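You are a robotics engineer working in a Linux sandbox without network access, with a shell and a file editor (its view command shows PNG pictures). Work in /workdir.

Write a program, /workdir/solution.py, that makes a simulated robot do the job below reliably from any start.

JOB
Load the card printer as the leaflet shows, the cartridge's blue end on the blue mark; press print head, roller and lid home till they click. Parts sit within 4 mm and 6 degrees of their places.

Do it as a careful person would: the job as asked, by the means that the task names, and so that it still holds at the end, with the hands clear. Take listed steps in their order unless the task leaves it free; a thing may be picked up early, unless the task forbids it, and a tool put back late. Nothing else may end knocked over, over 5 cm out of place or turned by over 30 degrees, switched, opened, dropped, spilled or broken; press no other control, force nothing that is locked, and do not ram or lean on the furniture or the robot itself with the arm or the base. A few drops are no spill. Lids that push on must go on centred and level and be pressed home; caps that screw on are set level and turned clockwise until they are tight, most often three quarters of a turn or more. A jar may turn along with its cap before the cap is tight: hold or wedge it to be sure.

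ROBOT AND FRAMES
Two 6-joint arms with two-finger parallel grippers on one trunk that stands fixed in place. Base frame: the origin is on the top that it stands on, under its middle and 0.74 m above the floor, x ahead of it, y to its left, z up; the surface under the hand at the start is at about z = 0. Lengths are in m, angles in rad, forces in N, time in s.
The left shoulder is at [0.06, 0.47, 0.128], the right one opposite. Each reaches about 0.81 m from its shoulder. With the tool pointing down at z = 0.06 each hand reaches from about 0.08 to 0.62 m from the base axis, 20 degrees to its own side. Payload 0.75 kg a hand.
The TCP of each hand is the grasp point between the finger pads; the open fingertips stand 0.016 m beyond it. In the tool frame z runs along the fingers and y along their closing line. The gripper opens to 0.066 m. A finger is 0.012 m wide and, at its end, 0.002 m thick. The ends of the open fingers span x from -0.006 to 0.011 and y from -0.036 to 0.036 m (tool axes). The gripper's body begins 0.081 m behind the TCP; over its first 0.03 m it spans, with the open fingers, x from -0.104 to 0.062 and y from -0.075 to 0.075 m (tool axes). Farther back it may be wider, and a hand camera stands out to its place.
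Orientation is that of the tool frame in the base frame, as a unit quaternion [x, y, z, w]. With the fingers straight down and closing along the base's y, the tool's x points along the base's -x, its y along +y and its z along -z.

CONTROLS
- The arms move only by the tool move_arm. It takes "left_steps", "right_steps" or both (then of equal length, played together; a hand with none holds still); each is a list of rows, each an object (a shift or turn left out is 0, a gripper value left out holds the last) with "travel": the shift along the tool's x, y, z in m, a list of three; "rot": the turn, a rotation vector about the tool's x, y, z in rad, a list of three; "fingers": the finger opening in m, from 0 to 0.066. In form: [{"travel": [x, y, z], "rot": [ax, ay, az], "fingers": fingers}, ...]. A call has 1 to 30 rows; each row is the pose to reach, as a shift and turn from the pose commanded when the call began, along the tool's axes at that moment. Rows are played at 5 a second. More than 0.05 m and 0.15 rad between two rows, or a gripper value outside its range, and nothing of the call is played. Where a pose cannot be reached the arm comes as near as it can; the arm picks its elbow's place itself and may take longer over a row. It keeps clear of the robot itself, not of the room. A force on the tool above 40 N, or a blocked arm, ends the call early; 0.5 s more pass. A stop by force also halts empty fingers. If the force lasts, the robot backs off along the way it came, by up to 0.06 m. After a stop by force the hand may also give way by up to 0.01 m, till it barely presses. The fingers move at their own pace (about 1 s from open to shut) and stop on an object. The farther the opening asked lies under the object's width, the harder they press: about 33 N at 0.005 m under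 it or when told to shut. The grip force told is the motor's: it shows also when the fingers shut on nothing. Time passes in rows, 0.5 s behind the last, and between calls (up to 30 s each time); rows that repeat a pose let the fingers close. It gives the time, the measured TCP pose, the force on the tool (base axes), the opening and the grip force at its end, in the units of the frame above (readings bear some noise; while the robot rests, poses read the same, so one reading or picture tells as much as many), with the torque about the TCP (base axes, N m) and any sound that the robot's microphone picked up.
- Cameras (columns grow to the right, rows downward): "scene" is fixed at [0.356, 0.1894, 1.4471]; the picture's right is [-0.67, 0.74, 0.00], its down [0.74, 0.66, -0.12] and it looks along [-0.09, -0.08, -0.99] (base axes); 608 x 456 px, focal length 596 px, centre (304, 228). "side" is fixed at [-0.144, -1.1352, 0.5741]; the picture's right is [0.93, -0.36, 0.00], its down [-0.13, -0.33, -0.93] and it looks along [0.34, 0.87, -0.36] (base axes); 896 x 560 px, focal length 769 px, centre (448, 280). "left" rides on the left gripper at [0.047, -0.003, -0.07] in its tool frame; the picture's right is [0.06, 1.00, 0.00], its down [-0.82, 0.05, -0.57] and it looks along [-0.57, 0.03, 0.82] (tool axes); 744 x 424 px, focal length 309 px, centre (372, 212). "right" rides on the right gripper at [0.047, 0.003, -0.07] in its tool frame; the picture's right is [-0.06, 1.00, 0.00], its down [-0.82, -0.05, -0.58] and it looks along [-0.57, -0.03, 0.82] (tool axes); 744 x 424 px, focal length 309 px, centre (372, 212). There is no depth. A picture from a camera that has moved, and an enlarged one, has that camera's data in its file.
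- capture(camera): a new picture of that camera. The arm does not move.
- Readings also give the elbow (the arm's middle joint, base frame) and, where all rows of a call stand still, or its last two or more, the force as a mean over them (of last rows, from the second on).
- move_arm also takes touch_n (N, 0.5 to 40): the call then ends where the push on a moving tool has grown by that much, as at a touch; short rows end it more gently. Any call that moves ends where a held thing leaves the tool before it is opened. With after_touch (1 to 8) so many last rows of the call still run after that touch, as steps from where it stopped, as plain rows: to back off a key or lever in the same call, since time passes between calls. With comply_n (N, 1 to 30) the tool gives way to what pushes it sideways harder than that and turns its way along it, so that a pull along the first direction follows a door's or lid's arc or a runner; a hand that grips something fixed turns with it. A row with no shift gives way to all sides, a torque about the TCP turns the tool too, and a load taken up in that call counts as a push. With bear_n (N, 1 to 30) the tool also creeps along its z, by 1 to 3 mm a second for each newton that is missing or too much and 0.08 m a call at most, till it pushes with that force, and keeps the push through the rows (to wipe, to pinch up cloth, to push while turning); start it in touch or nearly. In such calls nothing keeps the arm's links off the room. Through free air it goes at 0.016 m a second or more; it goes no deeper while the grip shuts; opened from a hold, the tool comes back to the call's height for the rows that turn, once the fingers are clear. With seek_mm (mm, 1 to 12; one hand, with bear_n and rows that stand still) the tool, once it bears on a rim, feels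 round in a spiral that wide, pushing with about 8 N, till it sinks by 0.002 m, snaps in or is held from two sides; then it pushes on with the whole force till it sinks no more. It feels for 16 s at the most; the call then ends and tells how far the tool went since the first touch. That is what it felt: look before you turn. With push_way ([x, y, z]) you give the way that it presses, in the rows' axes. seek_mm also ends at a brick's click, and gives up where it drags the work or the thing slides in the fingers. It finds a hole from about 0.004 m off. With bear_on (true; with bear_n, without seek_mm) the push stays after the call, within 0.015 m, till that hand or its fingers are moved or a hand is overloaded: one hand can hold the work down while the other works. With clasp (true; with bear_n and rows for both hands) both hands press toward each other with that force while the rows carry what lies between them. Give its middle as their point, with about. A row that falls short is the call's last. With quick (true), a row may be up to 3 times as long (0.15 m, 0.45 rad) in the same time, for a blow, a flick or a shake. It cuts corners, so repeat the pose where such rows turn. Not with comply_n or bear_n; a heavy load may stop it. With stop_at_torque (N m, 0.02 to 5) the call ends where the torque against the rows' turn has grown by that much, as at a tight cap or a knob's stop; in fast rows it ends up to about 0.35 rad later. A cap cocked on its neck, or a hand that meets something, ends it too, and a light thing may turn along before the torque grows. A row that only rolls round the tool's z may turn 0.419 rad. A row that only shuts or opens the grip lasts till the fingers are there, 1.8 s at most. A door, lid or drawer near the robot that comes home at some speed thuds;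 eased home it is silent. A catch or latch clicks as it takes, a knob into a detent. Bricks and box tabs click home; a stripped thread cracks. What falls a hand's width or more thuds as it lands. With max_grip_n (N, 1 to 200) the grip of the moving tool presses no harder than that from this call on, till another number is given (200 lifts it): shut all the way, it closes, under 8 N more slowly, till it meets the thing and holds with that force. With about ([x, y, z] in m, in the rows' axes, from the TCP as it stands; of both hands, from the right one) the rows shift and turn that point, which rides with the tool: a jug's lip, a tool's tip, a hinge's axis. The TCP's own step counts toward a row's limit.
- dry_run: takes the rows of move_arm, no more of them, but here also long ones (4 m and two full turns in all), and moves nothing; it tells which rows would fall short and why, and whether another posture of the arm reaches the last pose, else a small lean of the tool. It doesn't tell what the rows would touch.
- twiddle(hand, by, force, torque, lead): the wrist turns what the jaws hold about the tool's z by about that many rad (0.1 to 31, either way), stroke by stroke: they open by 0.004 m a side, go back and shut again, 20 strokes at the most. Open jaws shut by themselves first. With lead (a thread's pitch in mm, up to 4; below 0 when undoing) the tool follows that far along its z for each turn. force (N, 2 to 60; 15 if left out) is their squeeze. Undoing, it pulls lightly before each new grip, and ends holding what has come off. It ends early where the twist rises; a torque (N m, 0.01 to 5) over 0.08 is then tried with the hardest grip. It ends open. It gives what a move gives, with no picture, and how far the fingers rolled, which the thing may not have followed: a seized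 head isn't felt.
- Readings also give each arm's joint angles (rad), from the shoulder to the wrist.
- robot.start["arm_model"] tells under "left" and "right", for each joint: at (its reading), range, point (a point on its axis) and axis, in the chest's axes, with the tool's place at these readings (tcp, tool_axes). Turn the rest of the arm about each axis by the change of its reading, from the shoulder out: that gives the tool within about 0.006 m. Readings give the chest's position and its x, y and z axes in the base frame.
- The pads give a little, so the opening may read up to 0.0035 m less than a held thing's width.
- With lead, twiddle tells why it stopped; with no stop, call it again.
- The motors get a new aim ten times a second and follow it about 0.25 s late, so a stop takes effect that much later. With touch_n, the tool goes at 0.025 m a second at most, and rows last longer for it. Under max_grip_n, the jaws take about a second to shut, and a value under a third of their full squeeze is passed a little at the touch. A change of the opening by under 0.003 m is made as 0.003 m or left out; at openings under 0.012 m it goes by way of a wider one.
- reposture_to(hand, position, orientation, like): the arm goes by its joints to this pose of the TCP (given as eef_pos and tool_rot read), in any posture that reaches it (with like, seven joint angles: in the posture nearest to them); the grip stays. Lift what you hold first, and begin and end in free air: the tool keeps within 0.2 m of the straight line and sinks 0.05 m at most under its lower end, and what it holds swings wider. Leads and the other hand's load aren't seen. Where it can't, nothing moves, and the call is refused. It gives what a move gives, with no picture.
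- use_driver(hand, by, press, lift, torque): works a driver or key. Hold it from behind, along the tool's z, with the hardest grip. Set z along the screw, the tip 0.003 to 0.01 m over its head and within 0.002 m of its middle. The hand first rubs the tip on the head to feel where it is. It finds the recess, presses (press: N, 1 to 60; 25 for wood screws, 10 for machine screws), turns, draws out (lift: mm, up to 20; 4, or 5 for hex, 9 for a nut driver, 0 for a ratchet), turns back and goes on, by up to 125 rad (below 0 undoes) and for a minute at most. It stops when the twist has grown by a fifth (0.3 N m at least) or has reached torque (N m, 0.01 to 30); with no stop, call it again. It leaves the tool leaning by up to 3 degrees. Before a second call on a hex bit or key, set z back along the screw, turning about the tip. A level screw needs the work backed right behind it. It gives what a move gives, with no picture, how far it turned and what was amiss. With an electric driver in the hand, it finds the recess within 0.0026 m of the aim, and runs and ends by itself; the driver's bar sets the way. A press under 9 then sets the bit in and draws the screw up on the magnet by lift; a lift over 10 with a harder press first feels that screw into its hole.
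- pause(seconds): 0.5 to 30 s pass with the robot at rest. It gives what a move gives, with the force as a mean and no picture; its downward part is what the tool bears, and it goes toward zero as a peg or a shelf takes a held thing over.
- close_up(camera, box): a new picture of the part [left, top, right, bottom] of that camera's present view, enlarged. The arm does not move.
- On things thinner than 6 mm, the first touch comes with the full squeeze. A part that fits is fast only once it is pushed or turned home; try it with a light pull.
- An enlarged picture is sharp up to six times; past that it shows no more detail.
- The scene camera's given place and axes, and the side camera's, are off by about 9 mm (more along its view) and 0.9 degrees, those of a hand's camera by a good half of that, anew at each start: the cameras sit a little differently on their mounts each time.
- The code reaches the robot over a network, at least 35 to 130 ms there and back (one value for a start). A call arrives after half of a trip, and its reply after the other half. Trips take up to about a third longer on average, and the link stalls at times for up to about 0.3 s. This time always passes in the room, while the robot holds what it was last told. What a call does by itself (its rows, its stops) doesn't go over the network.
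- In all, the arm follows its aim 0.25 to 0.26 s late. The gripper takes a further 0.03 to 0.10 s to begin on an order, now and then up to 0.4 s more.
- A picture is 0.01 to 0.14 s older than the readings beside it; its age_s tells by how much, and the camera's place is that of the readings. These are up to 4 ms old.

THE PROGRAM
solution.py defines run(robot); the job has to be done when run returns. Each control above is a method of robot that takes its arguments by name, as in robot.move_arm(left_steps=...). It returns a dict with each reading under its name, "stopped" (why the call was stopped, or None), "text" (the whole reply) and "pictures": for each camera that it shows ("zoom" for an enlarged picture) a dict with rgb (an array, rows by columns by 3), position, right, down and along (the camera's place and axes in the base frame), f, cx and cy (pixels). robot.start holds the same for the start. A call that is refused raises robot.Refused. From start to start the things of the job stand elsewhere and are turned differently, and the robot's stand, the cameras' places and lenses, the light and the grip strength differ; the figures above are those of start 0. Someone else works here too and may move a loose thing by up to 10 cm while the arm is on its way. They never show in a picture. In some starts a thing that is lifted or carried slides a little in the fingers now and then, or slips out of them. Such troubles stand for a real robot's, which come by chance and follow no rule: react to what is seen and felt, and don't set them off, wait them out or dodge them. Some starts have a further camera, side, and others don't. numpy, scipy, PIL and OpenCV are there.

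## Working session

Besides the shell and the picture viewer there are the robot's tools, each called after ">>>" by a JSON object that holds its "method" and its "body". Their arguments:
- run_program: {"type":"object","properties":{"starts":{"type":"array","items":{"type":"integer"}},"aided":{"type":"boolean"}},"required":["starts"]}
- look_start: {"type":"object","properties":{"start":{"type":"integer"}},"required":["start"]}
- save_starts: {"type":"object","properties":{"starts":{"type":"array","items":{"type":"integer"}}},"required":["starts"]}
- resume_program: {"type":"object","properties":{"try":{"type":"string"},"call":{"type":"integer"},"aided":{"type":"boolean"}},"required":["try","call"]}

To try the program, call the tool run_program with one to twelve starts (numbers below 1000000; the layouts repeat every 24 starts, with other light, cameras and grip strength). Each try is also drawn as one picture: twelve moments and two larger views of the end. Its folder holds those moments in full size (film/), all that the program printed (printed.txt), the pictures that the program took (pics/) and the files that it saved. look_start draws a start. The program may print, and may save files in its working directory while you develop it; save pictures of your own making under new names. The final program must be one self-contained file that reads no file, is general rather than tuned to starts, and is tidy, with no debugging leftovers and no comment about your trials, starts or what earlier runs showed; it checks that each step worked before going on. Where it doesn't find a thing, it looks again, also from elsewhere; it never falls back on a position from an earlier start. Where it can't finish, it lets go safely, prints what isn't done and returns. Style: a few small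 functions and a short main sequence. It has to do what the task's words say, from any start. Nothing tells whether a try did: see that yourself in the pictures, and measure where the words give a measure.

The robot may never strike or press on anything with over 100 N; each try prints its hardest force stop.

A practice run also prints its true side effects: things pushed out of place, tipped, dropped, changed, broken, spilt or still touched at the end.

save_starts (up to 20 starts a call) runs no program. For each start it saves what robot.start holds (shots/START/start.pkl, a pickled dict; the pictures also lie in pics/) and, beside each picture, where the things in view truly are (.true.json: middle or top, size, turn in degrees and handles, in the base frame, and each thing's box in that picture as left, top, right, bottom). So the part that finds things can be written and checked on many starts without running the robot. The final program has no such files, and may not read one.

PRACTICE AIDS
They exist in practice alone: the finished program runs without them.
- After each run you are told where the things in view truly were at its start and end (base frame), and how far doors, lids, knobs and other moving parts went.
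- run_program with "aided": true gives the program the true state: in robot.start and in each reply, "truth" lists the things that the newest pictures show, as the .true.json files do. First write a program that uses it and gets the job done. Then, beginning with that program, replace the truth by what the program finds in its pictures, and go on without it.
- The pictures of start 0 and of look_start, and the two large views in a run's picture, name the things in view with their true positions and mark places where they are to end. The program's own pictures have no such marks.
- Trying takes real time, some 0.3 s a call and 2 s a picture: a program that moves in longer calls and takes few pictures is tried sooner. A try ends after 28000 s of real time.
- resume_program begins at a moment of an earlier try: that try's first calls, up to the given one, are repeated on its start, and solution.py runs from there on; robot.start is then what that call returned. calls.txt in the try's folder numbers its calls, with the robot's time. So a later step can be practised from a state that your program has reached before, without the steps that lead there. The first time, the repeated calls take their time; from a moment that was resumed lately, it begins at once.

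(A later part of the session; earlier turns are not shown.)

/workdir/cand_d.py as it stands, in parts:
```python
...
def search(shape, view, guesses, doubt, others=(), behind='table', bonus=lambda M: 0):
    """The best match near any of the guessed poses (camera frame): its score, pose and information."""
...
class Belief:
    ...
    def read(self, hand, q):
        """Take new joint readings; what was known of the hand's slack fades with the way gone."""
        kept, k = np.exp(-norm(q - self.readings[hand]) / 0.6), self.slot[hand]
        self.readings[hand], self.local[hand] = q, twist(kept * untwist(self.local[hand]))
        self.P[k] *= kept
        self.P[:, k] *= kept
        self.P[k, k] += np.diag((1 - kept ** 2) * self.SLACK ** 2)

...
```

```bash
cd /workdir
cp -r src src_ok7; cat rp4.py; cat stub.py; cat wrap.py; cat inject.json; cat batches.txt; cat ed.py
```

```text
"""Replay an unaided run from its pictures: rp4.py RUN LASTPIC [click after pics ...] -> runs/rp/"""
from wrap import *
import wrap, glob
class End(BaseException): pass
def loadpic(f):
    d=json.load(open(f[:-3]+'json')); d['rgb']=cv2.imread(f)[...,::-1].copy(); return d
class Pics:
    Refused=KeyError
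    def __init__(s,run,last,clicks):
        s.files=sorted(glob.glob(f'{run}/pics/*.png')); s.last=last; s.clicks=clicks
        st=int(run.split('start')[-1].strip('/')); s.start=pickle.load(open(f'/workdir/shots/{st}/start.pkl','rb'))
        s.files=[f for f in s.files if '/000_' not in f]; s.n=0; s.t=0; s.raw={}; s.truth={}; s.all={}; s.w={h:.066 for h in SIDE}
    def next(s,kind):
        if not s.files: raise End
        f=s.files.pop(0); s.n=int(f.split('/')[-1][:3])
        if s.n>s.last: raise End
        if kind not in f.split('/')[-1]: print('DIVERGED',f,kind); raise End
        return {'pictures':{kind:loadpic(f)}}
    def capture(s,camera): return s.next(camera)
    def close_up(s,camera,box): return s.next('zoom')
    def move_arm(s,**k):
        h='left' if 'left_steps' in k else 'right'; a=wrap.C.arms[h]; rows=k[h+'_steps']
        if 'fingers' in rows[0]: s.w[h]=rows[0]['fingers'] or a.grasp.thickness-GIVE
        T=tool_pose(a.side,a.goal)
        return {h+'_eef_pos':T[:3,3],h+'_tool_rot':Rotation.from_matrix(T[:3,:3]).as_quat(),h+'_width':s.w[h],'text':'heard: snap'*(s.n in s.clicks),'stopped':None,h+'_grip_force':0,h+'_wrist_force':[0,0,0]}
def replay(run,last,clicks=()):
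    R=wrap.R=Pics(os.path.abspath(run),last,clicks); wrap.F=sys.stdout; wrap.CFG.clear()
    os.makedirs('/workdir/runs/rp',exist_ok=True); os.chdir('/workdir/runs/rp')
    try: core.run(R)
    except End: pass
    os.chdir('/workdir'); return wrap.C
if __name__=='__main__': replay(sys.argv[1],int(sys.argv[2]),[int(a) for a in sys.argv[3:]])
import sys; sys.path.insert(0,'/workdir')
from wrap import run
"""Dev wrapper: runs core.run with logging. Writes trace.txt and overlays oNNN.jpg in the run folder."""
from dev import *
import core, traceback, re
from t3 import err
from d3 import loadfirst
T0=time.time()
class Rec:
    def __init__(s,r): s.r=r; s.start=r.start; s.Refused=r.Refused; s.n=0; s.all={}; s.truth={}; s.wasfree={}; s.cen={}; s.t=0; s.take(r.start)
    def take(s,a):
        s.fresh=truth([t for t in a.get('truth',[]) or [] if t['name'] in NAME])
        for n,T in s.fresh.items():
            c=np.array(next(t["centre"] for t in a["truth"] if NAME.get(t["name"])==n)); d=norm(c-s.cen.get(n,c)); s.cen[n]=c
            if d>.004 and C and n in C.belief.parent and C.belief.parent[n] not in SIDE and s.wasfree.get(n): log('  MOVED',n,f'{d*1e3:.0f} mm')
            s.wasfree[n]=not(C and C.belief.parent.get(n) in SIDE)
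        s.truth.update(s.fresh); s.raw={NAME.get(t['name']):t for t in a.get('truth',[]) or []}
        s.all.update(s.raw)
    def __getattr__(s,n):
        def f(**k):
            if time.time()-T0>CFG.get('cap',1500) and n=='move_arm': raise TimeoutError('cap')
            a=getattr(s.r,n)(**k); s.n+=1; s.take(a); s.t=a.get('time',s.t)
            if n=='move_arm':
                extra=[l for l in a['text'].split('\n') if not re.match(r'(left_|right_|time:|chest|\w+ joints allow|stops so far|stopped in)',l) and l.strip()]
                if extra or a['stopped']: log('  TEXT',(a['stopped'] or '')[:95],extra)
            return a
        return f
F=None; R=None; C=None; K=[0]; SC=[]
def log(*a): print(f'[{R.n}]',*a,file=F,flush=True)
def fm(x,d=1): return '('+' '.join(f'{v:.{d}f}' for v in x)+')'
def wrapf(o,n,after=None,before=None):
    f=getattr(o,n)
    def g(*a,**k):
        if before: before(*a,**k)
        try: r=f(*a,**k)
        except Trouble as e:
            if not getattr(e,'said',0): log('TROUBLE in',n,':',e); e.said=1
            raise
        if after: after(r,*a,**k)
        return r
    setattr(o,n,g)
def a_pic(v,c,*a,**k):
    global C; C=c
    if not hasattr(c,'first'): c.first=v
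def b_look(c,*a,**k):
    if hasattr(c,'first'): del c.first
    SC.clear()
def a_search(r,shape,*a,**k): a_search.last=r[0]
def a_sight(r,c,n,v): SC.append(f'{n[:3]}{"" if r else "!"}{a_search.last*100:.0f}/{getattr(c.belief,"surprise",0):.0f}')
def a_match(r,w,*a): SC.append(f'?{w.name[:3]}{r[0]*100:.0f}'+(f'd{len(a[2])}' if w.dropped else ''))
def a_look(seen,c,cam,*w,**k):
    v=c.first; im=cv2.resize((255*(v.rgb/255.)**.7*(.75+.25*v.free[...,None])).astype(np.uint8),None,fx=1,fy=1)
    for n in c.known(*c.lost): draw(n,v,c.belief.relate(n,v.camera)[0],im,1,(255,0,255) if n in seen else (255,255,0),c.hiders(n,v))
    K[0]+=1; cv2.imwrite(f'o{K[0]:03d}.jpg',im[...,::-1],[1,88]); o=''
    ld=cam in SIDE and c.load_of(cam)
    if ld:
        S=SEATS[ld]; e=min((gap(c.belief.pose(S.holder)@S.pose@turn(2,a),c.belief.pose(ld)) for a in (0,np.pi)),key=lambda e:norm(e[3:]))*U
        h=c.belief.parent[ld]; o=' inhand '+fm(untwist(inv(PAD)@c.belief.local[ld]@MV[0].grasp.tool@PAD)*U)+(' off '+fm(e) if norm(e[:2])<20 else '')
        if ld in R.raw and S.holder in R.truth and norm(e[:2])<20:
            t=R.raw[ld]; H=R.truth[S.holder]; H=shift(*H[:3,3]) if S.holder=='printer' else H
            o+=' true '+fm((np.array(t['centre'])-apply(H@S.pose,np.array([0,0,t['size'][2]/2])))*1e3,0)+f' {t["yaw"]:.0f} {t["tilt"]}'
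    if ld and ld in R.raw:
        t=R.raw[ld]; T=c.belief.pose(ld); o+=' ERR '+fm((np.array(t['centre'])-apply(T,np.array([0,0,t['size'][2]/2])))*1e3,0)+f' tilt {t["tilt"]}/{np.arccos(min(1,T[2,2]))/DEG:.0f}'
    for n in w:
        if n in seen and n in R.raw and n in SEATS and len(w)==1:
            t=R.raw[n]; T=c.belief.pose(n); o+=' err '+fm((np.array(t['centre'])-apply(T,np.array([0,0,t['size'][2]/2])))*1e3,0)+f' tilt {t["tilt"]}/{np.arccos(np.clip(T[2,2],-1,1))/DEG:.0f}'
    log(f' look{K[0]}',cam,' '.join(SC),o)
MV=[None]
def a_plan(m,c,n,f):
    if m is None: return log('NO PLAN',n)
    MV[0]=m; log('PLAN',n,m.grasp.hand,f'{m.grasp.thickness*1e3:.0f}','SKEW'*(not np.allclose(m.pick,m.grasp.tool)),f'lean {lean(c.belief.pose(n)@m.pick)/DEG:.0f}>{lean(m.goal@m.grasp.tool)/DEG:.0f}',fm(c.belief.pose(n)[:2,3],2),'>','seat' if m.last else fm(m.goal[:2,3],2)+f' tilt {np.arccos(np.clip(m.goal[2,2],-1,1))/DEG:.0f}',f't={R.t}')
def a_settle(r,a,T,*x,**k): log('  settle',fm(gap(T,a.belief.pose(a.hand))*U),f'{R.n-a.n0} calls')
def b_settle(a,*x,**k): a.n0=R.n
def a_grip(r,a,o,**k): log(f'  grip {o*1e3:.0f} -> {a.width*1e3:.1f} {a.reply[a.hand+"_grip_force"]}N')
def a_follow(r,a,P,push=0.,free=True,**k):
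    if not free: log(f'  touch push {push} lag',fm(gap(a.belief.tool(a.hand,a.goal),a.belief.pose(a.hand))*U),'F',fm(a.reply.get(a.hand+'_mean force',a.reply[a.hand+'_wrist_force']),0))
wrapf(Cell,'picture',a_pic); wrapf(Cell,'look',a_look,b_look); wrapf(core,'search',a_search); wrapf(Cell,'sight',a_sight); wrapf(Witness,'best_pose',a_match)
wrapf(core,'plan',a_plan); wrapf(Arm,'settle',a_settle,b_settle); wrapf(Arm,'grip',a_grip); wrapf(Arm,'follow',a_follow)
for n in ('reach_for','pick_up','find','recover','fallen','draw_near','pull_clear'):
    wrapf(core,n,None,(lambda n:lambda *a,**k:log(n.upper()))(n) if n in('pick_up','recover','fallen','draw_near','pull_clear') else None)
for n in ('insert','set_down','line_up','sinks_to','press','let_go','check','arrive'):
    wrapf(Carry,n,(lambda n:lambda r,c,*a,**k:log(' ',n,'->',r,'off',fm(c.off()*U)))(n) if n in('sinks_to','press','line_up') else None,(lambda n:lambda *a,**k:log(n.upper()))(n) if n in('insert','set_down','let_go') else None)
def a_fing(r,c,h,v): SC.append(f'FING{a_search.last*100:.0f}'+('' if h not in c.unsighted else '!'))
wrapf(Cell,'sight_fingers',a_fing)
def a_seated(r,c,n):
    if r: log('SEATED',n,f't={R.t}')
wrapf(core,'seated',a_seated)
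HELD=[]
def b_load(c,n,arm,v):
    if CFG.get('held'): HELD.append(dict(name=n,k=K[0]+1,cam=v.camera,rgb=v.rgb,up=v.up,f=v.f,centre=v.centre,table=v.table,free=v.free,M=c.belief.relate(n,v.camera)[0],local=c.belief.local[n],true=R.raw.get(n),pose=c.belief.pose(n),tool=MV[0].grasp.tool))
def a_load(r,c,n,arm,v): SC.append(f'H:{n[:3]}'+('' if n in SMALL else f'{a_search.last*100:.0f}/{getattr(c.belief,"surprise",0):.0f}'))
wrapf(Cell,'sight_load',a_load,b_load)
# ---- discovery data
SEEN=[]
def packview(v): return dict(cam=v.camera,png=cv2.imencode('.png',v.rgb)[1],f=v.f,centre=v.centre,up=v.up,table=v.table,free=cv2.imencode('.png',v.free)[1])
def a_match2(r,w,spot,*a):
    c,n,v=C,w.name,w.view
    if not w.dropped: return
    SEEN.append(dict(name=n,call=R.n,k=K[0]+1,view=packview(v),C=c.belief.pose(v.camera),spot=spot,poses={m:c.belief.pose(m) for m in c.known()},lost=set(c.lost),score=r[0],T=r[1],true=R.all.get(n),fresh=n in R.raw,printer=R.all.get('printer')))
wrapf(Witness,'best_pose',a_match2)
# ---- injected drops
import random
INJ=dict(left=None,done=collections.Counter()); CFG=json.load(open('/workdir/inject.json')) if os.path.exists('/workdir/inject.json') else {}
def b_carry(c,*a,**k):
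    last=c.holder is not None; p=CFG.get(c.name,CFG.get('p',0))*(1 if last else CFG.get('table',.3))
    INJ['on']=INJ['done'][c.name]<CFG.get('max',1) and random.random()<p
    INJ['at']=random.uniform(*CFG.get('range',(.15,1)))
wrapf(Carry,'arrive',None,b_carry)
ofollow=Arm.follow; otravel=core.travel
def travel2(cell,arm,T):
    n=cell.load_of(arm.hand)
    if not(n and INJ.get('on')): return otravel(cell,arm,T)
    INJ['on']=False; INJ['done'][n]+=1; got=[]
    Arm.follow=lambda a,P,**k: got.extend(P)
    try: otravel(cell,arm,T)
    finally: Arm.follow=ofollow
    P=[arm.goal]
    for q in got: P+=strides(arm.side,P[-1],q,.03)
    k=max(1,int(INJ['at']*(len(P)-1))); arm.follow(P[1:k+1])
    log('INJECT',n,f'{k}/{len(P)}',fm(cell.belief.pose(n)[:3,3]-np.r_[cell.belief.pose('printer')[:2,3],0],3))
    with contextlib.suppress(Trouble): arm.follow((P[k+1:k+3]+[P[min(k+2,len(P)-1)]]*3)[:3],fingers=min(OPEN,arm.width+.012))
    arm.play([arm.aim]*3); arm.grip(0.)
    raise Trouble('injected: the held thing left the tool',SLIP)
core.travel=travel2
def a_fallen(r,c,n):
    R.capture(camera='scene'); t=R.raw.get(n); log('  fell',n,'thought',fm(c.belief.pose(n)[:3,3],3),'true',t and (t['centre'],t['yaw'],t['tilt']),'printer',fm(c.belief.pose('printer')[:2,3],3))
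wrapf(core,'fallen',a_fallen)
# ---- seat check
CF=[]; TEST=[]
def b_wit(c,*a): b_look(c)
def a_wit(w,c,hand,n): a_look(set(),c,hand); CF.append(dict(name=n,k=K[0],view=packview(w.view),C=w.pose,poses={m:c.belief.pose(m) for m in c.known()},lost=set(c.lost),true=R.all.get(n),holder=R.all.get(SEATS[n].holder)))
wrapf(Cell,'witness',a_wit,b_wit)
def a_test(r,W,T,d):
    if not W[0].dropped: TEST.append(f'{r[0]:.2f}'+fm(gap(T,r[1])*U,0))
wrapf(core,'testimony',a_test)
def a_conf(r,c,a,n):
    t,h=R.all[n],R.all[SEATS[n].holder]; H=truth([h])[SEATS[n].holder]; H=shift(*H[:2,3]) if SEATS[n].holder=='printer' else H
    log('CONFIRM',n,'LOST' if n in c.lost else 'ok' if c.belief.parent[n] else 'OFF',*TEST,'true',fm((np.array(t['centre'])-apply(H@SEATS[n].pose,np.array([0,0,t['size'][2]/2])))*1e3,0),t['yaw'],t['tilt']); TEST.clear()
wrapf(core,'confirm',a_conf)
ogoes=Carry.goes_in
def goes2(c,seat,*a):
    if seat.clicks or INJ['done']['mis'+c.name]>=CFG.get('mismax',1) or random.random()>=CFG.get('mis',{}).get(c.name,0): return ogoes(c,seat,*a)
    INJ['done']['mis'+c.name]+=1; a=random.uniform(0,6.3); r=random.uniform(5,12)*MM; c.aside=shift(r*np.cos(a),r*np.sin(a)); log('INJECT aside',fm(c.aside[:2,3]*1e3))
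    c.line_up(seat.depth+4*MM); c.arm.line(c.tool(seat.depth-2*MM),3*MM,free=False); return True
Carry.goes_in=goes2
oload=core.load
def load2(cell,name):
    try: oload(cell,name)
    except Hopeless as e:
        log('HOPELESS',e); print('HOPELESS',e)
        if not CFG.get('go on'): raise
        for arm in cell.busy(): core.recover(cell,arm)
core.load=load2
def dump(cell,name):
    fw=cell.overview,cell.clutter; cell.overview=cell.clutter=None
    if not os.path.exists('first.pkl'): pickle.dump(dict(view=packview(fw[0]),pose=cell.belief.pose('scene camera'),clutter=fw[1].astype(np.float16)),open('first.pkl','wb'))
    dr=cell.dropped; cell.dropped={n:[] for n in dr}
    r=cell.robot; cell.robot=None; first=cell.__dict__.pop('first',None)
    for a in cell.arms.values(): a.robot=None; a.reply={k:v for k,v in getattr(a,'reply',{}).items() if k!='pictures'}
    sc=r.start['pictures']['scene']
    pickle.dump((cell,name,{**sc,'rgb':np.zeros(sc['rgb'].shape,bool)[...,:1]},R.all),open(f'state_{R.n}.pkl','wb'))
    cell.robot=r; cell.dropped=dr; cell.overview,cell.clutter=fw
    for a in cell.arms.values(): a.robot=r
    log('STATE')
wrapf(core,'reach_for',None,lambda cell,name,f:dump(cell,name))
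wrapf(core,'recover',None,lambda cell,arm:dump(cell,arm.grasp.part))
def restore(path,robot=None):
    cell,name,sc,truths=pickle.load(open(path,'rb')); cell.robot=robot
    for a in cell.arms.values(): a.robot=robot
    if robot: robot.start={**robot.start,'pictures':{'scene':sc}}; robot.all={**truths,**robot.all}
    loadfirst(cell,os.path.dirname(path))
    return cell,name
def resumed():
    global C
    cell,name=restore('/workdir/runs/%s/state_%d.pkl'%tuple(CFG['resume']),R); C=cell; R.n=CFG['resume'][1]
    MV[0]=next((Move(a.grasp,a.grasp.tool,EYE,False) for a in cell.busy()),0)
    if CFG.get('probe'): return __import__(CFG['probe']).probe(cell,R,log)
    for n in list(SEATS)[list(SEATS).index(name):][:CFG.get('parts',1)]: core.load(cell,n)
    core.withdraw(cell)
def run(robot):
    random.seed(int(robot.start['left_eef_pos'][0]*1e4)+CFG.get('seed',0))
    global F,R,T0
    T0=time.time()
    F=open('trace.txt','w'); R=Rec(robot); t=time.time()
    if CFG.get('fresh'): R.start={**robot.start,'pictures':{c:R.capture(camera=c)['pictures'][c] for c in ('scene','left','right')}}
    try: resumed() if CFG.get('resume') else core.run(R)
    except Exception: log(traceback.format_exc()); print(traceback.format_exc()[-600:])
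    R.capture(camera='scene')
    pickle.dump(SEEN,open('seen.pkl','wb')); pickle.dump(CF,open('confirm.pkl','wb'))
    if CFG.get('held'): pickle.dump(HELD,open('held.pkl','wb'))
    log(f'END real {time.time()-t:.0f}s')
    for n,t in R.all.items(): n and log('  truth',n,t['centre'],t['yaw'],t['tilt'])
{"cap":5000,"held":1}
[426734, 532289, 139487, 491901, 525520, 26226, 647358] [14, 17, 23, 21, 16, 18, 6]
[187973, 214095, 389938, 161337, 19620, 96602, 733681] [5, 15, 10, 9, 12, 2, 1]
[768103, 281860, 882083, 298704, 706136, 802798, 302307] [7, 4, 11, 0, 8, 22, 3]
[208412, 661795, 605989, 185656, 623450, 664177, 337221] [20, 19, 13, 16, 2, 1, 21]
[3126, 426751, 934680, 480782, 33274, 333834, 297009] [6, 7, 0, 14, 10, 18, 9]
[622539, 949280, 909876, 160204, 68639, 232601, 337805] [3, 8, 12, 4, 23, 17, 5]
[696875, 408639, 17470, 962372, 519811, 468469, 609802] [11, 15, 22, 20, 19, 13, 10]
[117847, 119248, 144129, 330696, 918962, 384627, 26796] [7, 16, 9, 0, 2, 3, 12]
[948137, 582277, 587020, 980958, 715225, 202507, 926111] [17, 13, 4, 6, 1, 19, 23]
[763239, 906128, 215900, 609694, 289949, 244838, 491267] [15, 8, 20, 22, 5, 14, 11]
def sub(path, old, new):
    path='/workdir/src/'+path; s=open(path).read(); assert s.count(old)==1, (path, s.count(old), old[:70]); open(path,'w').write(s.replace(old,new))
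def cut(path, a, b, new):
    path='/workdir/src/'+path; s=open(path).read(); i=s.index(a); j=s.index(b,i) if b else len(s); open(path,'w').write(s[:i]+new+s[j:])
```

```bash
cd /workdir && ls src; cat src/f_*.py
```

```text
a_geometry.py
b_shapes.py
c_vision.py
d_belief.py
e_arm.py
f_look.py
g_plan.py
h_task.py
# ---------------------------------------------------------------- looking

POOR, GOOD, CLEAR, SURE = 0.3, 0.4, 0.68, {name: 0.5 for name in SHAPES} | {'printer': 0.43, 'leaflet': 0.64}
RESTING, FALLEN, HELD = spreads((20, 20, 0.2), (0.1, 0.1, 8)), spreads(7, 8), spreads((1.2, 0.4, 1.5), (0.6, 1.3, 0.6))


def camera_pose(picture):
    T = shift(*picture['position'])
    T[:3, :3] = Rotation.from_matrix(np.transpose([picture[k] for k in ('right', 'down', 'along')])).as_matrix()
    return T


def box_corners(shape):
    return corners(*shape.bounds().T / MM)


def on_table(T):
    return T[2, 3] < 0.05


def nearest_rest(name, T):
    rests = [(rest @ turn(2, a), rarity) for rest, rarity in RESTS[name] for a in (0, np.pi)]
    return max(rests, key=lambda item: item[0][2, :3] @ T[2, :3])


def rested(name, T):
    """Pose T after the thing has come to rest on the table, in its nearest way."""
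    rest = nearest_rest(name, T)[0]
    R = T @ inv(rest)
    return shift(*T[:2, 3]) @ turn(2, np.arctan2(R[1, 0] - R[0, 1], R[0, 0] + R[1, 1])) @ rest


def rarity_of(name, T):
    rest, rarity = nearest_rest(name, T)
    return rarity if rest[2, :3] @ T[2, :3] > np.cos(7 * DEG) else LEANING


def covariance(T, sigma):
    """A pose's doubt in its own axes, from its spreads in the base's."""
    axes = np.kron(np.eye(2), T[:3, :3])
    return axes.T * sigma ** 2 @ axes


def level_grid(x, y, z=0.):
    return np.stack(np.meshgrid(x, y, [z]), -1)[:, :, 0]


def table_top(view, pose):
    """The lowest and the highest x and y of the table's top, from a view from above; the wall behind is less green."""
    x, y = np.arange(-0.3, 0.9, 0.004), np.arange(-0.8, 0.8, 0.004)
    uv = view.pixels(apply(inv(pose), level_grid(x, y)))
    red, green, blue = cv2.split(cv2.blur(view.smooth[view.at(uv)], (3, 3)) + 1)
    bare, greenness = view.shows(uv) & (view.colours[TINT['table']][view.at(uv)] > 0.5), green ** 2 / (red * blue)
    bare &= (x < 0.55) | (greenness > 0.96 * np.median(greenness[bare]))
    bare, shows = cv2.medianBlur(np.uint8(bare), 5), view.shows(uv)
    x, y = x[bare.sum(0) > 0.25 * shows.sum(0)], y[bare.sum(1) > 0.3 * shows.sum(1)]
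    return np.array([[x.min(initial=-0.04), y.min(initial=-0.5)], [x.max(initial=0.6), y.max(initial=0.5)]])


class Witness:
    """A view in which a lost thing is looked for. A dropped part may lie in any way, and on other things."""

    def __init__(self, cell, name, view):
        self.name, self.shape, self.view, self.dropped = name, SHAPES.get(name), view, name in cell.dropped
        self.pose, self.hiders = cell.belief.pose(view.camera), cell.hiders(name, view)
        self.back, self.obstacles = inv(self.pose), obstacles_but(cell, name, *cell.lost)
        self.cell, self.top, self.in_vain = cell, cell.top, False

    def strange(self):
        """A map of where the view shows neither the table, nor a known thing, nor what was there from the first."""
        view, grid = self.view, self.view.grid(3)
        uv = grid.reshape(-1, 2)
        usual = view.colours[TINT['table']][view.at(uv)]
        for (shape, M), grow in itertools.product(self.hiders + [(ROOM, self.back)], (0, 4 * MM)):
            tints = tints_at(shape, view, M, uv, grow)
            due = view.colours[(tints, *view.at(uv))] if self.dropped and shape is not SHAPES['leaflet'] else 1
            usual = np.maximum(usual, due * (tints != BEHIND))
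        ground = view.ground(uv, self.pose)
        beyond = (ground[:, :2] != ground[:, :2].clip(*self.top)).any(1)
        usual = np.max([usual, beyond, self.cell.clutter_at(ground)], 0)
        return cv2.resize(np.float32(1 - usual.reshape(grid.shape[:2])), view.free.shape[::-1])

    def spots(self):
        """Points in line with the places where the view has most of the thing's key colour."""
        view, size = self.view, self.shape.bounds()[1]
        if self.name not in SEATS:
            return [np.array([x, y, size[2] / 2]) for x in (0.35, 0.55) for y in (-0.12, 0.12)]
        grid = level_grid(*(np.arange(*ends, 0.003) for ends in self.top.T), size[2] / 2)
        uv = view.pixels(apply(self.back, grid))
        amount = self.strange * view.colours[KEY_TINTS[self.name]].max(0).clip(0.3 * self.dropped)
        amount = cv2.GaussianBlur(amount[view.at(uv)] * view.shows(uv), (0, 0), size[0] / 0.006)
        peaks = np.argwhere((amount == cv2.dilate(amount, np.ones((15, 15)))) & (amount > 0.1))
        return [grid[i, j] for i, j in sorted(peaks, key=lambda p: -amount[tuple(p)])[:3]]

    def footholds(self, spot):
        """Where the thing may stand if its middle is in line with this spot."""
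        eye, half = self.pose[:3, 3], np.array([0, 0, self.shape.bounds()[1, 2] / 2])
        heights = np.arange(0, 0.15 if self.dropped else MM, 3 * MM)[:, None]
        feet = eye + (spot - eye) * (heights + half[2] - eye[2]) / (spot[2] - eye[2]) - half
        free = distances(self.obstacles, feet) > 0
        return feet[np.r_[True, free[1:] & ~free[:-1]]]

    def match(self, foot, ways):
        """How well the thing matches at best if it lies in one of these ways near that foothold: score, pose, doubt."""
        name, shape, level = self.name, self.shape, len(ways) == 1 and foot[2] < MM
        far = 400 * shape.bounds()[1, 0] + (16 if self.dropped else 6) if name in SEATS else 70
        doubt = covariance(ways[0], spreads((far, far, 4), (1, 1, 8)) if level else spreads(far, 8))
        angles = range(-30, 31, 10) if name == 'leaflet' else range(0, 360, 10 if level else 20)
        guesses = [self.back @ shift(*foot) @ turn(2, a * DEG) @ centred(name, T) for T in ways for a in angles]
        score, M, _ = search(shape, self.view, guesses, doubt, self.hiders, 'table' if foot[2] < MM else None)
        return score * min(1, 0.3 + shown(shape, self.view, M, self.hiders)), self.pose @ M, doubt

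    def judge(self, T, doubt):
        """A pose's score in this view, the share of the thing that shows, and the pose and its doubt after that."""
        shape, view, M = self.shape, self.view, self.back @ T
        if shown(shape, view, M, self.hiders) < 0.1:
            return 0., 0., T, doubt
        score, M, information = search(shape, view, guesses_around(shape, M, doubt), doubt, self.hiders, None)
        if self.dropped:
            score += 0.3 * (overlap(shape, view, M, self.strange)(M) - 0.6)
        doubt = inv(inv(doubt) + information) + np.diag(spreads(2, 1) ** 2)
        return score, shown(shape, view, M, self.hiders), self.pose @ M, doubt

    def best_pose(self, spot, last, earlier):
        """The thing's likeliest pose near a spot, with its score; `last` holds its last pose if that is near."""
        name, groups = self.name, ways_to_lie(self.name, self.dropped)
        found = [self.match(foot, ways) for foot in self.footholds(spot) for ways in groups]
        found.sort(key=lambda item: rarity_of(name, item[1]) - item[0])
        if not self.dropped:
            return found[0][0] - rarity_of(name, found[0][1]), found[0][1]
        starts = [(T, covariance(T, FALLEN)) for T in last] + [item[1:] for item in found[:12]]
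        judged = [testimony([self] + earlier[-3:], T, doubt) for T, doubt in starts]
        return max(((score - self.cell.oddness(name, T), T) for score, T in judged), key=lambda item: item[0])


def testimony(witnesses, T, doubt):
    """The best pose near T by all these views, and its mean score; a view counts by how much of the thing it shows."""
    scores = []
    for witness in witnesses:
        score, share, T, doubt = witness.judge(T, doubt)
        scores.append((score, share))
    scores, shares = np.transpose(scores)
    return scores @ shares / max(shares.sum(), 0.7) * min(1, shares[0] / 0.25), T


class Cell:
    """The robot, and what it knows of the things around it."""

    def __init__(self, robot):
        self.robot, self.belief, self.lost, self.unsighted = robot, Belief(), set(SHAPES), set(SIDE)
        self.tables = dict.fromkeys(['scene', *SIDE], np.array([136., 148, 122]))
        self.hues, self.mounts, self.clicked = collections.defaultdict(list), {}, set()
        self.belief.put('scene camera', None, camera_pose(robot.start['pictures']['scene']), np.zeros(6))
        self.belief.loosen('scene camera', spreads((7, 7, 14), 0.9))
        for hand in SIDE:
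            self.belief.add_arm(hand, read_posture(robot.start, hand), camera_pose(robot.start['pictures'][hand]))
            self.mounts[hand] = self.belief.local[hand + ' camera']
        self.arms = {hand: Arm(robot, self.belief, hand) for hand in SIDE}
        self.overview = self.picture('scene')
        self.top = table_top(self.overview, self.belief.pose('scene camera'))
        self.clutter, self.dropped, self.lost_at = np.zeros(self.overview.free.shape), {}, {}

    def known(self, *but):
        return [name for name in SHAPES if name in self.belief.slot and name not in but]

    def lose(self, name):
        """Note that a thing is not where it was; a part may then lie in any way, and its witnesses are out of date."""
        self.lost.add(name)
        if name in SEATS:
            self.dropped[name] = []
            self.lost_at.setdefault(name, self.belief.pose(name))

    def oddness(self, name, T):
        """How much speaks against a lost part being at pose T: it seldom lies in a rare way, or gets far."""
        way = norm(gap(self.lost_at.get(name, T), T)[:2])
        return rarity_of(name, T) + 0.4 * np.clip(way - 0.1, 0, 0.2)

    def busy(self):
        return [arm for arm in self.arms.values() if arm.grasp]

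    def load_of(self, hand):
        return next((name for name in self.known() if self.belief.parent[name] == hand), None)

    def note_clutter(self):
        """Remember what else the scene camera shows, so that it is not taken for a part later on."""
        view = self.picture('scene')
        self.clutter = cv2.dilate(Witness(self, None, view).strange * view.free, np.ones((7, 7)))

    def clutter_at(self, points):
        uv = self.overview.pixels(apply(inv(self.belief.pose('scene camera')), points))
        return self.clutter[self.overview.at(uv)] * self.overview.shows(uv, True)

    def picture(self, camera, around=None, radius=0.):
        """A new view with the robot itself blanked out; the scene's can be enlarged around a place."""
        if around is None:
            shot = self.robot.capture(camera=camera)['pictures'][camera]
        else:
            whole, point = self.robot.start['pictures'][camera], apply(inv(self.belief.pose('scene camera')), around)
            size, middle = np.array(whole['rgb'].shape[1::-1]), np.array([whole['cx'], whole['cy']])
            half = size * np.clip(radius * whole['f'] / point[2] / size[1], 1 / 12, 0.45)
            middle = np.clip(middle + whole['f'] * point[:2] / point[2], half, size - half)
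            shot = self.robot.close_up(camera=camera, box=[*middle - half, *middle + half])['pictures']['zoom']
        centre, up = (shot['cx'] - 0.5, shot['cy'] - 0.5), camera_pose(shot)[2, :3]
        view = View(camera + ' camera', shot['rgb'], shot['f'], centre, up, self.tables[camera])
        if camera in SIDE:
            self.belief.read(camera, joint_angles(SIDE[camera], camera_pose(shot) @ inv(self.mounts[camera])))
        if camera in self.unsighted and self.arms[camera].width > 0.06:
            self.sight_fingers(camera, view)
        self.blank_robot(camera, view)
        self.measure_table(camera, view)
        return view.afresh(self.tables[camera])

    def measure_table(self, camera, view):
        """Find the table's colour in this view. Its hue is learnt for each camera where the top should be bare."""
        uv = view.grid(6).reshape(-1, 2)
        pixels, ground = view.smooth[view.at(uv)] + 0.1, view.ground(uv, self.belief.pose(view.camera))
        hues, lit = pixels / pixels[:, 1:2], view.shows(uv) & (pixels[:, 1] > 70) & (pixels[:, 1] < 245)
        bare = lit & (abs(ground[:, :2] - [0.33, 0]) < [0.35, 0.52]).all(1)
        for shape, M in self.hiders(None, view):
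            bare &= tints_at(shape, view, M, uv, 0.01) == BEHIND
        if bare.mean() > 0.1 and (camera == 'scene' or self.known()):
            self.hues[camera].append(np.median(hues[bare], 0))
        if self.hues[camera]:
            alike = lit & (abs(hues / np.median(self.hues[camera], 0) - 1) < 0.05).all(1)
            if alike.mean() > 0.06:
                self.tables[camera] = np.median(pixels[alike], 0)

    def blank_robot(self, camera, view):
        belief = self.belief
        for hand, arm in self.arms.items():
            if hand == camera:
                frame, pieces = hand, finger_pieces(arm.width, FINGER_IN_VIEW)
            else:
                frame, pieces = hand + ' base', arm_pieces(arm.side, belief.angles(hand), arm.width)
            for piece in pieces:
                view.blank(apply(belief.relate(frame, view.camera)[0], piece), int(view.f / 110) + 1)

    def sight_fingers(self, hand, view):
        """Find from the open fingers how the hand's camera truly sits."""
        M, doubt = self.belief.expect(hand, view.camera)
        guesses = [shift(z=depth * MM) @ M for depth in range(-24, 25, 4)]
        score, M, information = search(fingers_shape(self.arms[hand].width), view, guesses, 2 * doubt, behind=None)
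        if score > 0.56 and self.belief.learn(hand, view.camera, M, information):
            self.unsighted.discard(hand)

    def hiders(self, name, view):
        return [(SHAPES[other], self.belief.relate(other, view.camera)[0]) for other in self.known(name, *self.lost)]

    def sight(self, name, view):
        """Look for a thing where it is thought to be, and learn from what is seen."""
        shape, (M, doubt) = SHAPES[name], self.belief.expect(name, view.camera)
        doubt = 3 * doubt + np.diag(spreads(0.7, 0.3) ** 2)
        score, M, information = search(shape, view, guesses_around(shape, M, doubt), doubt, self.hiders(name, view),
                                       'table' if name == 'leaflet' or on_table(self.belief.pose(name)) else None)
        blur = 8 if name == 'leaflet' else 2 if view.camera == 'scene camera' else 1
        enough = SURE[name] if name in self.lost else GOOD if rarity_of(name, self.belief.pose(name)) <= USUAL else POOR
        return score > enough and self.belief.learn(name, view.camera, M, information, blur)

    def hold(self, name, arm, local):
        arm.hold = local
        self.belief.put(name, arm.hand, local, np.zeros(6))
        self.belief.loosen(name, HELD, inv(local) @ PAD)

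    def sight_load(self, name, arm, view):
        """See how a part sits in the fingers; it is taken to have slid or swung only where that fits clearly better."""
        shape, part = SHAPES[name], inv(PAD) @ arm.hold
        pads = self.belief.relate(arm.hand, view.camera)[0] @ PAD
        down = MM * unit((self.belief.pose(arm.hand) @ PAD)[2, :3] * [-1, 0, -1])
        if name in SMALL:
            covers = overlap(shape, view, pads @ part, view.colours[KEY_TINTS[name]].max(0), KEY_TINTS[name])
            mm = np.argmax([covers(pads @ shift(*mm * down) @ part) - 0.02 * (mm > 0) - 0.005 * mm for mm in range(17)])
            return self.hold(name, arm, PAD @ shift(*mm * down) @ part)

        def slip(M):
            return untwist(inv(pads) @ M @ inv(part)) * [1, 0, 1, 0, 1, 0]

        def steadiness(M):
            return -0.01 * abs(slip(M) / spreads(2, 1.1)).sum()

        guesses = [pads @ shift(*mm * down) @ turn(1, degrees * DEG) @ part
                   for mm in range(-8, 17, 4) for degrees in range(-36, 37, 6)]
        doubt = adjoint(inv(part)) * HELD ** 2 @ adjoint(inv(part)).T
        score, M, information = search(shape, view, guesses, doubt, (), None, steadiness)
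        if score > GOOD:
            self.hold(name, arm, PAD @ twist(slip(M) * (norm(slip(M) / HELD) > 2.5)) @ part)
            self.belief.learn(name, view.camera, M, information)

    def taken(self, name, T):
        """Whether another thing already stands where this one would be."""
        middle = apply(T, SHAPES[name].bounds().mean(0))
        return any((np.diff(np.vstack([SHAPES[other].bounds(), apply(inv(self.belief.pose(other)), middle)])[[0, 2, 1]],
                            axis=0) > 0).all() for other in self.known(name, *self.lost))

    def places(self, name, witness):
        """The spots where a lost thing may be, each with the thing's last pose if that is in line with it."""
        if name not in self.known():
            return [(spot, []) for spot in witness.spots()]
        last = self.belief.pose(name)
        middle, spots = apply(last, SHAPES[name].bounds().mean(0)), witness.spots()
        aside = [norm(np.cross(spot - middle, unit(middle - witness.pose[:3, 3]))) for spot in spots]
        places = [(spot, [last] if distance < 0.03 else []) for spot, distance in zip(spots, aside)]
        return places if min(aside, default=1) < 0.01 else places + [(middle, [last])]

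    def finds(self, name, view):
        """A lost thing's best pose at each place where it may be, with the score and the witness of each."""
        witness = Witness(self, name, view)
        for spot, last in self.places(name, witness):
            if view.camera == 'scene camera' and name in SEATS:
                witness = Witness(self, name, self.picture('scene', spot, 0.06 + SHAPES[name].bounds().max()))
            score, T = witness.best_pose(spot, last, self.dropped.get(name))
            witness.view = witness.view.afresh(witness.view.table)
            if witness.dropped or score > SURE[name]:
                yield score, T, witness
            if witness.dropped and score > CLEAR:
                break

    def discover(self, names, view):
        """Look for lost things anywhere in the view; the best match has the first claim on a place."""
        finds = sorted((find for name in names for find in self.finds(name, view)), key=lambda find: -find[0])
        for score, T, witness in finds:
            name = witness.name
            if name in self.lost and (score > GOOD if witness.dropped else not self.taken(name, T)):
                if name in self.known():
                    T = min(twins(name, T), key=lambda T: norm(gap(self.belief.pose(name), T)))
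                resting = not witness.dropped or near(T, rested(name, T), 10, 7)
                self.belief.put(name, None, *((rested(name, T), RESTING) if resting else (T, FALLEN / 2)))
                self.lost.discard(name)
                if not self.sight(name, witness.view.afresh(witness.view.table)):
                    self.lost.add(name)
        for witness in {witness.name: witness for _, _, witness in finds[::-1] if witness.dropped}.values():
            self.keep(witness)

    def keep(self, witness):
        """Keep a view of a dropped part. If it was in vain, the part may have been moved since those that showed it."""
        witness.in_vain = witness.name in self.lost
        earlier = [other for other in self.dropped[witness.name] if other.in_vain or not witness.in_vain]
        self.dropped[witness.name] = earlier[-4:] + [witness]

    def check_on(self, name, view):
        """Whether a thing is seen where it is thought to be; it is lost if it should show clearly and doesn't."""
        M = self.belief.relate(name, view.camera)[0]
        share, from_above = shown(SHAPES[name], view, M, self.hiders(name, view)), view.up @ unit(M[:3, 3]) < -0.4
        if share > (0.1 if name == 'printer' else 0.25) and self.sight(name, view):
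            self.lost.discard(name)
            return True
        covered = name == 'printer' and self.dropped
        if share > 0.7 and from_above and self.belief.parent[name] is None and not covered:
            self.lose(name)
        return False

    def witness(self, hand, name):
        """A new view of a part, in which only the things around it have been checked on."""
        view = self.picture(hand)
        for other in self.known(name):
            self.check_on(other, view)
        return Witness(self, name, view)

    def look(self, camera, *wanted):
        """Take a picture, check on all things in it and search it for the wanted ones. Gives those that were seen."""
        view, load = self.picture(camera), self.load_of(camera)
        if load:
            self.sight_load(load, self.arms[camera], view)
        astray = self.lost.intersection(wanted, SEATS)
        seen = {name for name in self.known(*astray, *map(self.load_of, SIDE)) if self.check_on(name, view)}
        missing = self.lost.intersection(wanted)
        self.top = table_top(self.overview, self.belief.pose('scene camera'))
        for group in (['printer'], ['leaflet'], SEATS):
            self.discover([name for name in group if name in missing], view)
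        return (seen | missing) - self.lost
```

>>> {"method": "save_starts", "body": {"starts": [980958]}}

```text
shots/980958: start.pkl, pics/000_scene.true.json, pics/000_right.true.json, pics/000_left.true.json, pics/000_side.true.json
```

```bash
cd /workdir && cat > st2.py <<'E'
import glob,re,sys,collections
rows=[]
for f in sorted(glob.glob('runs/0[3-9]*/trace.txt')):
    if f[5:8]<(sys.argv[1] if len(sys.argv)>1 else '033'): continue
    L=open(f).read().split('\n')
    idx=[i for i,l in enumerate(L) if ' PLAN ' in l]+[len(L)]
    for a,b in zip(idx,idx[1:]):
        m=re.search(r'PLAN (head|roller) (\w+) (\d+) .*lean (\d+)>(\d+).*> seat',L[a])
        seg=L[a:b]
        if not m or not any('line_up' in l for l in seg): continue
        nl=sum('line_up ->' in l for l in seg)
        t0=sum('touch push 0' in l for l in seg)
        pushes=[int(x) for l in seg for x in re.findall(r'touch push (\d+) ',l)]
        snap=any('snap' in l for l in seg)
        g=[re.search(r'grip (\d+) -> ([\d.]+)',l).groups() for l in seg if ' grip ' in l]
        ns=[int(x) for l in seg for x in re.findall(r'(\d+) calls',l)]
        rows.append((m[1],int(m[3]),f[5:-10],m[5],nl,t0,max(pushes,default=0),snap,g[-1],ns))
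for r in sorted(rows): print(*r)
E
python3 st2.py
```

```text
head 12 033_start13 0 1 2 14 True ('30', '30.0') [1, 3]
head 12 033_start21 0 1 2 20 True ('30', '30.0') [1, 2]
head 12 033_start4 10 1 2 20 True ('30', '30.0') [1, 1]
head 12 033_start47 10 1 2 14 True ('30', '30.0') [2, 6]
head 12 033_start7 0 1 2 14 True ('30', '30.1') [1, 5]
head 12 034_start36 0 1 2 14 True ('30', '30.1') [1, 3]
head 12 034_start37 0 1 2 20 True ('30', '30.1') [1, 6]
head 12 034_start40 10 1 2 14 True ('30', '30.0') [1, 3]
head 12 034_start41 10 1 2 20 True ('30', '30.0') [2, 2]
head 12 035_start36 0 1 4 25 True ('30', '30.1') [1, 2]
head 12 035_start37 0 1 2 20 True ('30', '30.1') [3, 3]
head 12 035_start43 0 1 2 35 True ('30', '30.1') [2, 4]
head 12 036_start100 10 1 2 20 True ('30', '30.1') [1, 3]
head 12 036_start96 0 1 2 14 True ('30', '30.0') [2, 1]
head 12 036_start98 0 1 2 20 True ('30', '30.0') [1, 4]
head 12 036_start99 0 1 2 20 True ('30', '29.9') [4, 1]
head 12 037_start103 0 1 2 20 True ('30', '30.0') [1, 3]
head 12 037_start104 10 1 2 20 True ('30', '30.0') [1, 4]
head 12 037_start105 0 1 2 20 True ('30', '30.1') [1, 1]
head 12 037_start106 0 1 2 14 True ('30', '30.0') [1, 1]
head 12 037_start107 10 1 2 20 True ('30', '30.0') [2, 3]
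head 12 037_start108 0 1 2 25 True ('30', '29.9') [3, 1]
head 12 037_start109 0 1 2 20 True ('30', '30.0') [1, 4]
head 12 038_start112 10 1 2 20 True ('30', '30.0') [2, 6]
head 12 038_start113 0 1 2 30 True ('30', '29.9') [2, 3]
head 12 038_start115 0 1 2 14 True ('30', '30.0') [2, 3]
head 12 038_start116 0 1 2 20 True ('30', '30.0') [1, 4]
head 12 040_start491901 0 1 2 14 True ('30', '30.0') [1, 2]
head 12 040_start525520 10 1 2 30 True ('30', '30.0') [1, 4]
head 12 040_start532289 0 1 2 20 True ('30', '30.0') [2, 2]
head 12 041_start161337 0 1 2 25 True ('30', '30.0') [3, 5]
head 12 041_start19620 0 1 2 20 True ('30', '30.0') [1, 2]
head 12 041_start389938 0 1 2 20 True ('30', '30.1') [1, 6]
head 12 041_start733681 10 1 2 20 True ('30', '30.0') [2, 1]
head 12 041_start96602 0 1 2 30 True ('30', '30.0') [1, 4]
head 12 045_start281860 10 1 2 20 True ('30', '30.1') [1, 3]
head 12 045_start298704 0 1 2 20 True ('30', '29.9') [2, 3]
head 12 045_start302307 0 1 2 20 True ('30', '30.0') [1, 1]
head 12 045_start768103 0 1 2 25 True ('30', '30.0') [1, 2]
head 12 045_start882083 10 1 3 30 True ('30', '30.0') [2, 2]
head 12 046_start185656 10 1 2 14 True ('30', '30.0') [1, 1]
head 12 046_start208412 0 1 2 20 True ('30', '30.0') [1, 1]
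head 12 046_start605989 0 1 2 20 True ('30', '30.0') [2, 5]
head 12 046_start623450 0 1 2 25 True ('30', '30.0') [2, 6]
head 12 046_start661795 0 1 2 20 True ('30', '30.1') [2, 2]
head 12 049_start622539 0 1 2 20 True ('30', '30.0') [3, 5]
head 28 033_start23 10 1 2 20 True ('46', '45.9') [1, 2]
head 28 034_start38 10 1 2 20 True ('46', '46.1') [1, 3]
head 28 034_start39 20 1 2 20 True ('46', '45.5') [1, 2]
head 28 035_start38 10 1 2 20 True ('46', '46.1') [1, 6]
head 28 035_start42 10 1 2 20 True ('46', '46.0') [1, 3, 2]
head 28 036_start101 10 1 3 20 True ('46', '46.0') [1, 5]
head 28 036_start102 10 1 2 20 True ('46', '46.0') [1, 3]
head 28 036_start97 10 1 2 14 True ('46', '46.0') [1, 3]
head 28 038_start110 10 1 2 20 True ('46', '46.2') [1, 6]
head 28 038_start111 20 1 2 20 True ('46', '32.8') [1, 1]
head 28 038_start114 10 1 2 20 True ('46', '46.0') [1, 2]
head 28 040_start139487 10 1 2 14 True ('46', '46.1') [2, 3]
head 28 040_start26226 10 1 2 20 True ('46', '46.0') [1, 1]
head 28 040_start426734 10 1 2 14 True ('46', '46.1') [1, 2]
head 28 040_start647358 10 1 2 14 True ('46', '45.9') [1, 4]
head 28 041_start187973 10 1 2 20 True ('46', '46.1') [1, 6]
head 28 041_start214095 20 1 2 20 True ('46', '46.0') [1, 6, 2]
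head 28 043_start647358 10 1 2 30 True ('46', '45.9') [2, 2]
head 28 045_start706136 10 1 2 20 True ('46', '46.1') [1, 1]
head 28 045_start802798 10 1 2 20 True ('46', '46.0') [1, 2]
head 28 046_start664177 10 1 4 25 True ('46', '45.9') [1, 5]
head 28 049_start949280 10 1 2 14 True ('46', '45.9') [1, 1]
head 28 051_start949280 10 1 2 20 True ('46', '45.9') [1, 2]
roller 28 033_start13 10 1 2 20 True ('46', '45.9') [1, 6]
roller 28 033_start21 20 1 2 14 True ('46', '45.6') [1, 2]
roller 28 033_start23 20 1 2 20 True ('46', '45.9') [1, 2]
roller 28 033_start4 20 1 2 14 True ('46', '45.9') [1, 1]
roller 28 033_start47 20 1 2 14 True ('46', '45.9') [1, 2]
roller 28 033_start7 10 1 2 20 True ('46', '45.9') [2, 6, 3]
roller 28 034_start36 20 1 2 14 True ('46', '45.9') [1, 2]
roller 28 034_start37 10 1 2 14 True ('46', '45.9') [1, 4]
roller 28 034_start38 30 1 2 14 True ('46', '45.7') [1, 2]
roller 28 034_start39 10 1 2 25 True ('46', '45.8') [1, 4]
roller 28 034_start40 30 1 2 8 True ('46', '46.0') [1, 5]
roller 28 034_start41 10 1 2 20 True ('46', '45.9') [1, 5]
roller 28 035_start36 20 1 2 25 True ('46', '45.9') [1, 6, 1]
roller 28 035_start37 10 1 2 25 True ('46', '45.9') [2, 4]
roller 28 035_start38 30 1 2 14 True ('46', '45.7') [1, 3]
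roller 28 035_start42 10 1 2 25 True ('46', '45.8') [1, 2]
roller 28 035_start43 10 1 2 14 True ('46', '45.9') [2, 4]
roller 28 036_start100 20 1 2 20 True ('46', '46.0') [1, 2]
roller 28 036_start101 0 1 2 20 True ('46', '45.9') [2, 3]
roller 28 036_start102 30 1 2 20 True ('46', '45.9') [1, 2]
roller 28 036_start96 10 1 2 30 True ('46', '46.0') [2, 1]
roller 28 036_start97 10 1 2 14 True ('46', '45.8') [1, 5]
roller 28 036_start98 20 1 2 25 True ('46', '45.8') [1, 4]
roller 28 036_start99 10 1 2 14 True ('46', '45.8') [1, 2]
roller 28 037_start103 10 1 2 20 True ('46', '45.8') [1, 4]
roller 28 037_start104 10 1 2 20 True ('46', '45.8') [1, 2]
roller 28 037_start105 20 1 3 25 True ('46', '45.9') [1, 1]
roller 28 037_start106 10 1 2 25 True ('46', '46.0') [1, 3]
roller 28 037_start107 10 1 2 20 True ('46', '45.8') [1, 3]
roller 28 037_start108 20 1 2 14 True ('46', '45.9') [1, 6]
roller 28 037_start109 10 1 2 14 True ('46', '45.8') [2, 4]
roller 28 038_start110 30 1 2 20 True ('46', '45.9') [2, 3]
roller 28 038_start111 10 1 2 20 True ('46', '45.9') [1, 3]
roller 28 038_start112 30 1 2 25 True ('46', '45.9') [1, 2]
roller 28 038_start113 10 1 2 20 True ('46', '45.7') [1, 3]
roller 28 038_start114 10 1 2 20 True ('46', '45.8') [3, 4]
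roller 28 038_start115 10 1 2 14 True ('46', '45.6') [1, 1]
roller 28 038_start116 10 1 2 20 True ('46', '45.8') [1, 5]
roller 28 040_start139487 20 1 2 30 True ('46', '45.9') [1, 1]
roller 28 040_start26226 10 1 2 14 True ('46', '45.8') [1, 1, 2]
roller 28 040_start426734 30 1 2 20 True ('46', '45.8') [1, 3]
roller 28 040_start491901 20 1 2 30 True ('46', '45.6') [1, 5]
roller 28 040_start525520 30 1 2 14 True ('46', '45.8') [2, 3]
roller 28 040_start532289 10 1 2 20 True ('46', '45.9') [1, 1]
roller 28 040_start647358 30 1 2 30 True ('46', '45.9') [2, 5]
roller 28 041_start161337 20 1 2 14 True ('46', '46.0') [1, 6, 3]
roller 28 041_start187973 0 1 2 8 True ('46', '45.8') [2, 1]
roller 28 041_start19620 20 1 4 25 True ('46', '45.8') [1, 2]
roller 28 041_start214095 10 1 2 20 True ('46', '46.0') [3, 3]
roller 28 041_start389938 10 1 2 30 True ('46', '45.8') [1, 3]
roller 28 041_start733681 10 1 2 20 True ('46', '45.8') [1, 2]
roller 28 041_start96602 20 1 2 14 True ('46', '45.8') [1, 2]
roller 28 045_start281860 20 1 2 20 True ('46', '45.8') [1, 5]
roller 28 045_start298704 10 1 2 14 True ('46', '45.9') [1, 6]
roller 28 045_start302307 10 1 2 30 True ('46', '46.0') [2, 4]
roller 28 045_start706136 10 1 2 14 True ('46', '45.7') [1, 3]
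roller 28 045_start768103 10 1 2 25 True ('46', '45.9') [1, 3, 1]
roller 28 045_start802798 10 1 2 20 True ('66', '65.8') [1, 3]
roller 28 045_start882083 10 1 4 20 True ('46', '45.8') [1, 2]
roller 28 046_start185656 30 1 2 20 True ('46', '46.0') [1, 3]
roller 28 046_start208412 10 1 2 14 True ('46', '46.0') [1, 5]
roller 28 046_start605989 10 1 2 14 True ('46', '45.9') [1, 6]
roller 28 046_start623450 20 1 2 25 True ('46', '45.9') [2, 2]
roller 28 046_start661795 10 1 2 20 True ('46', '45.8') [2, 1]
roller 28 046_start664177 10 1 2 14 True ('46', '45.9') [1, 2]
roller 28 049_start622539 10 1 2 14 True ('46', '46.0') [1, 2]
roller 28 049_start949280 10 1 2 20 True ('46', '45.9') [1, 2]
roller 28 051_start949280 10 1 2 25 True ('46', '45.9') [1, 3]
```

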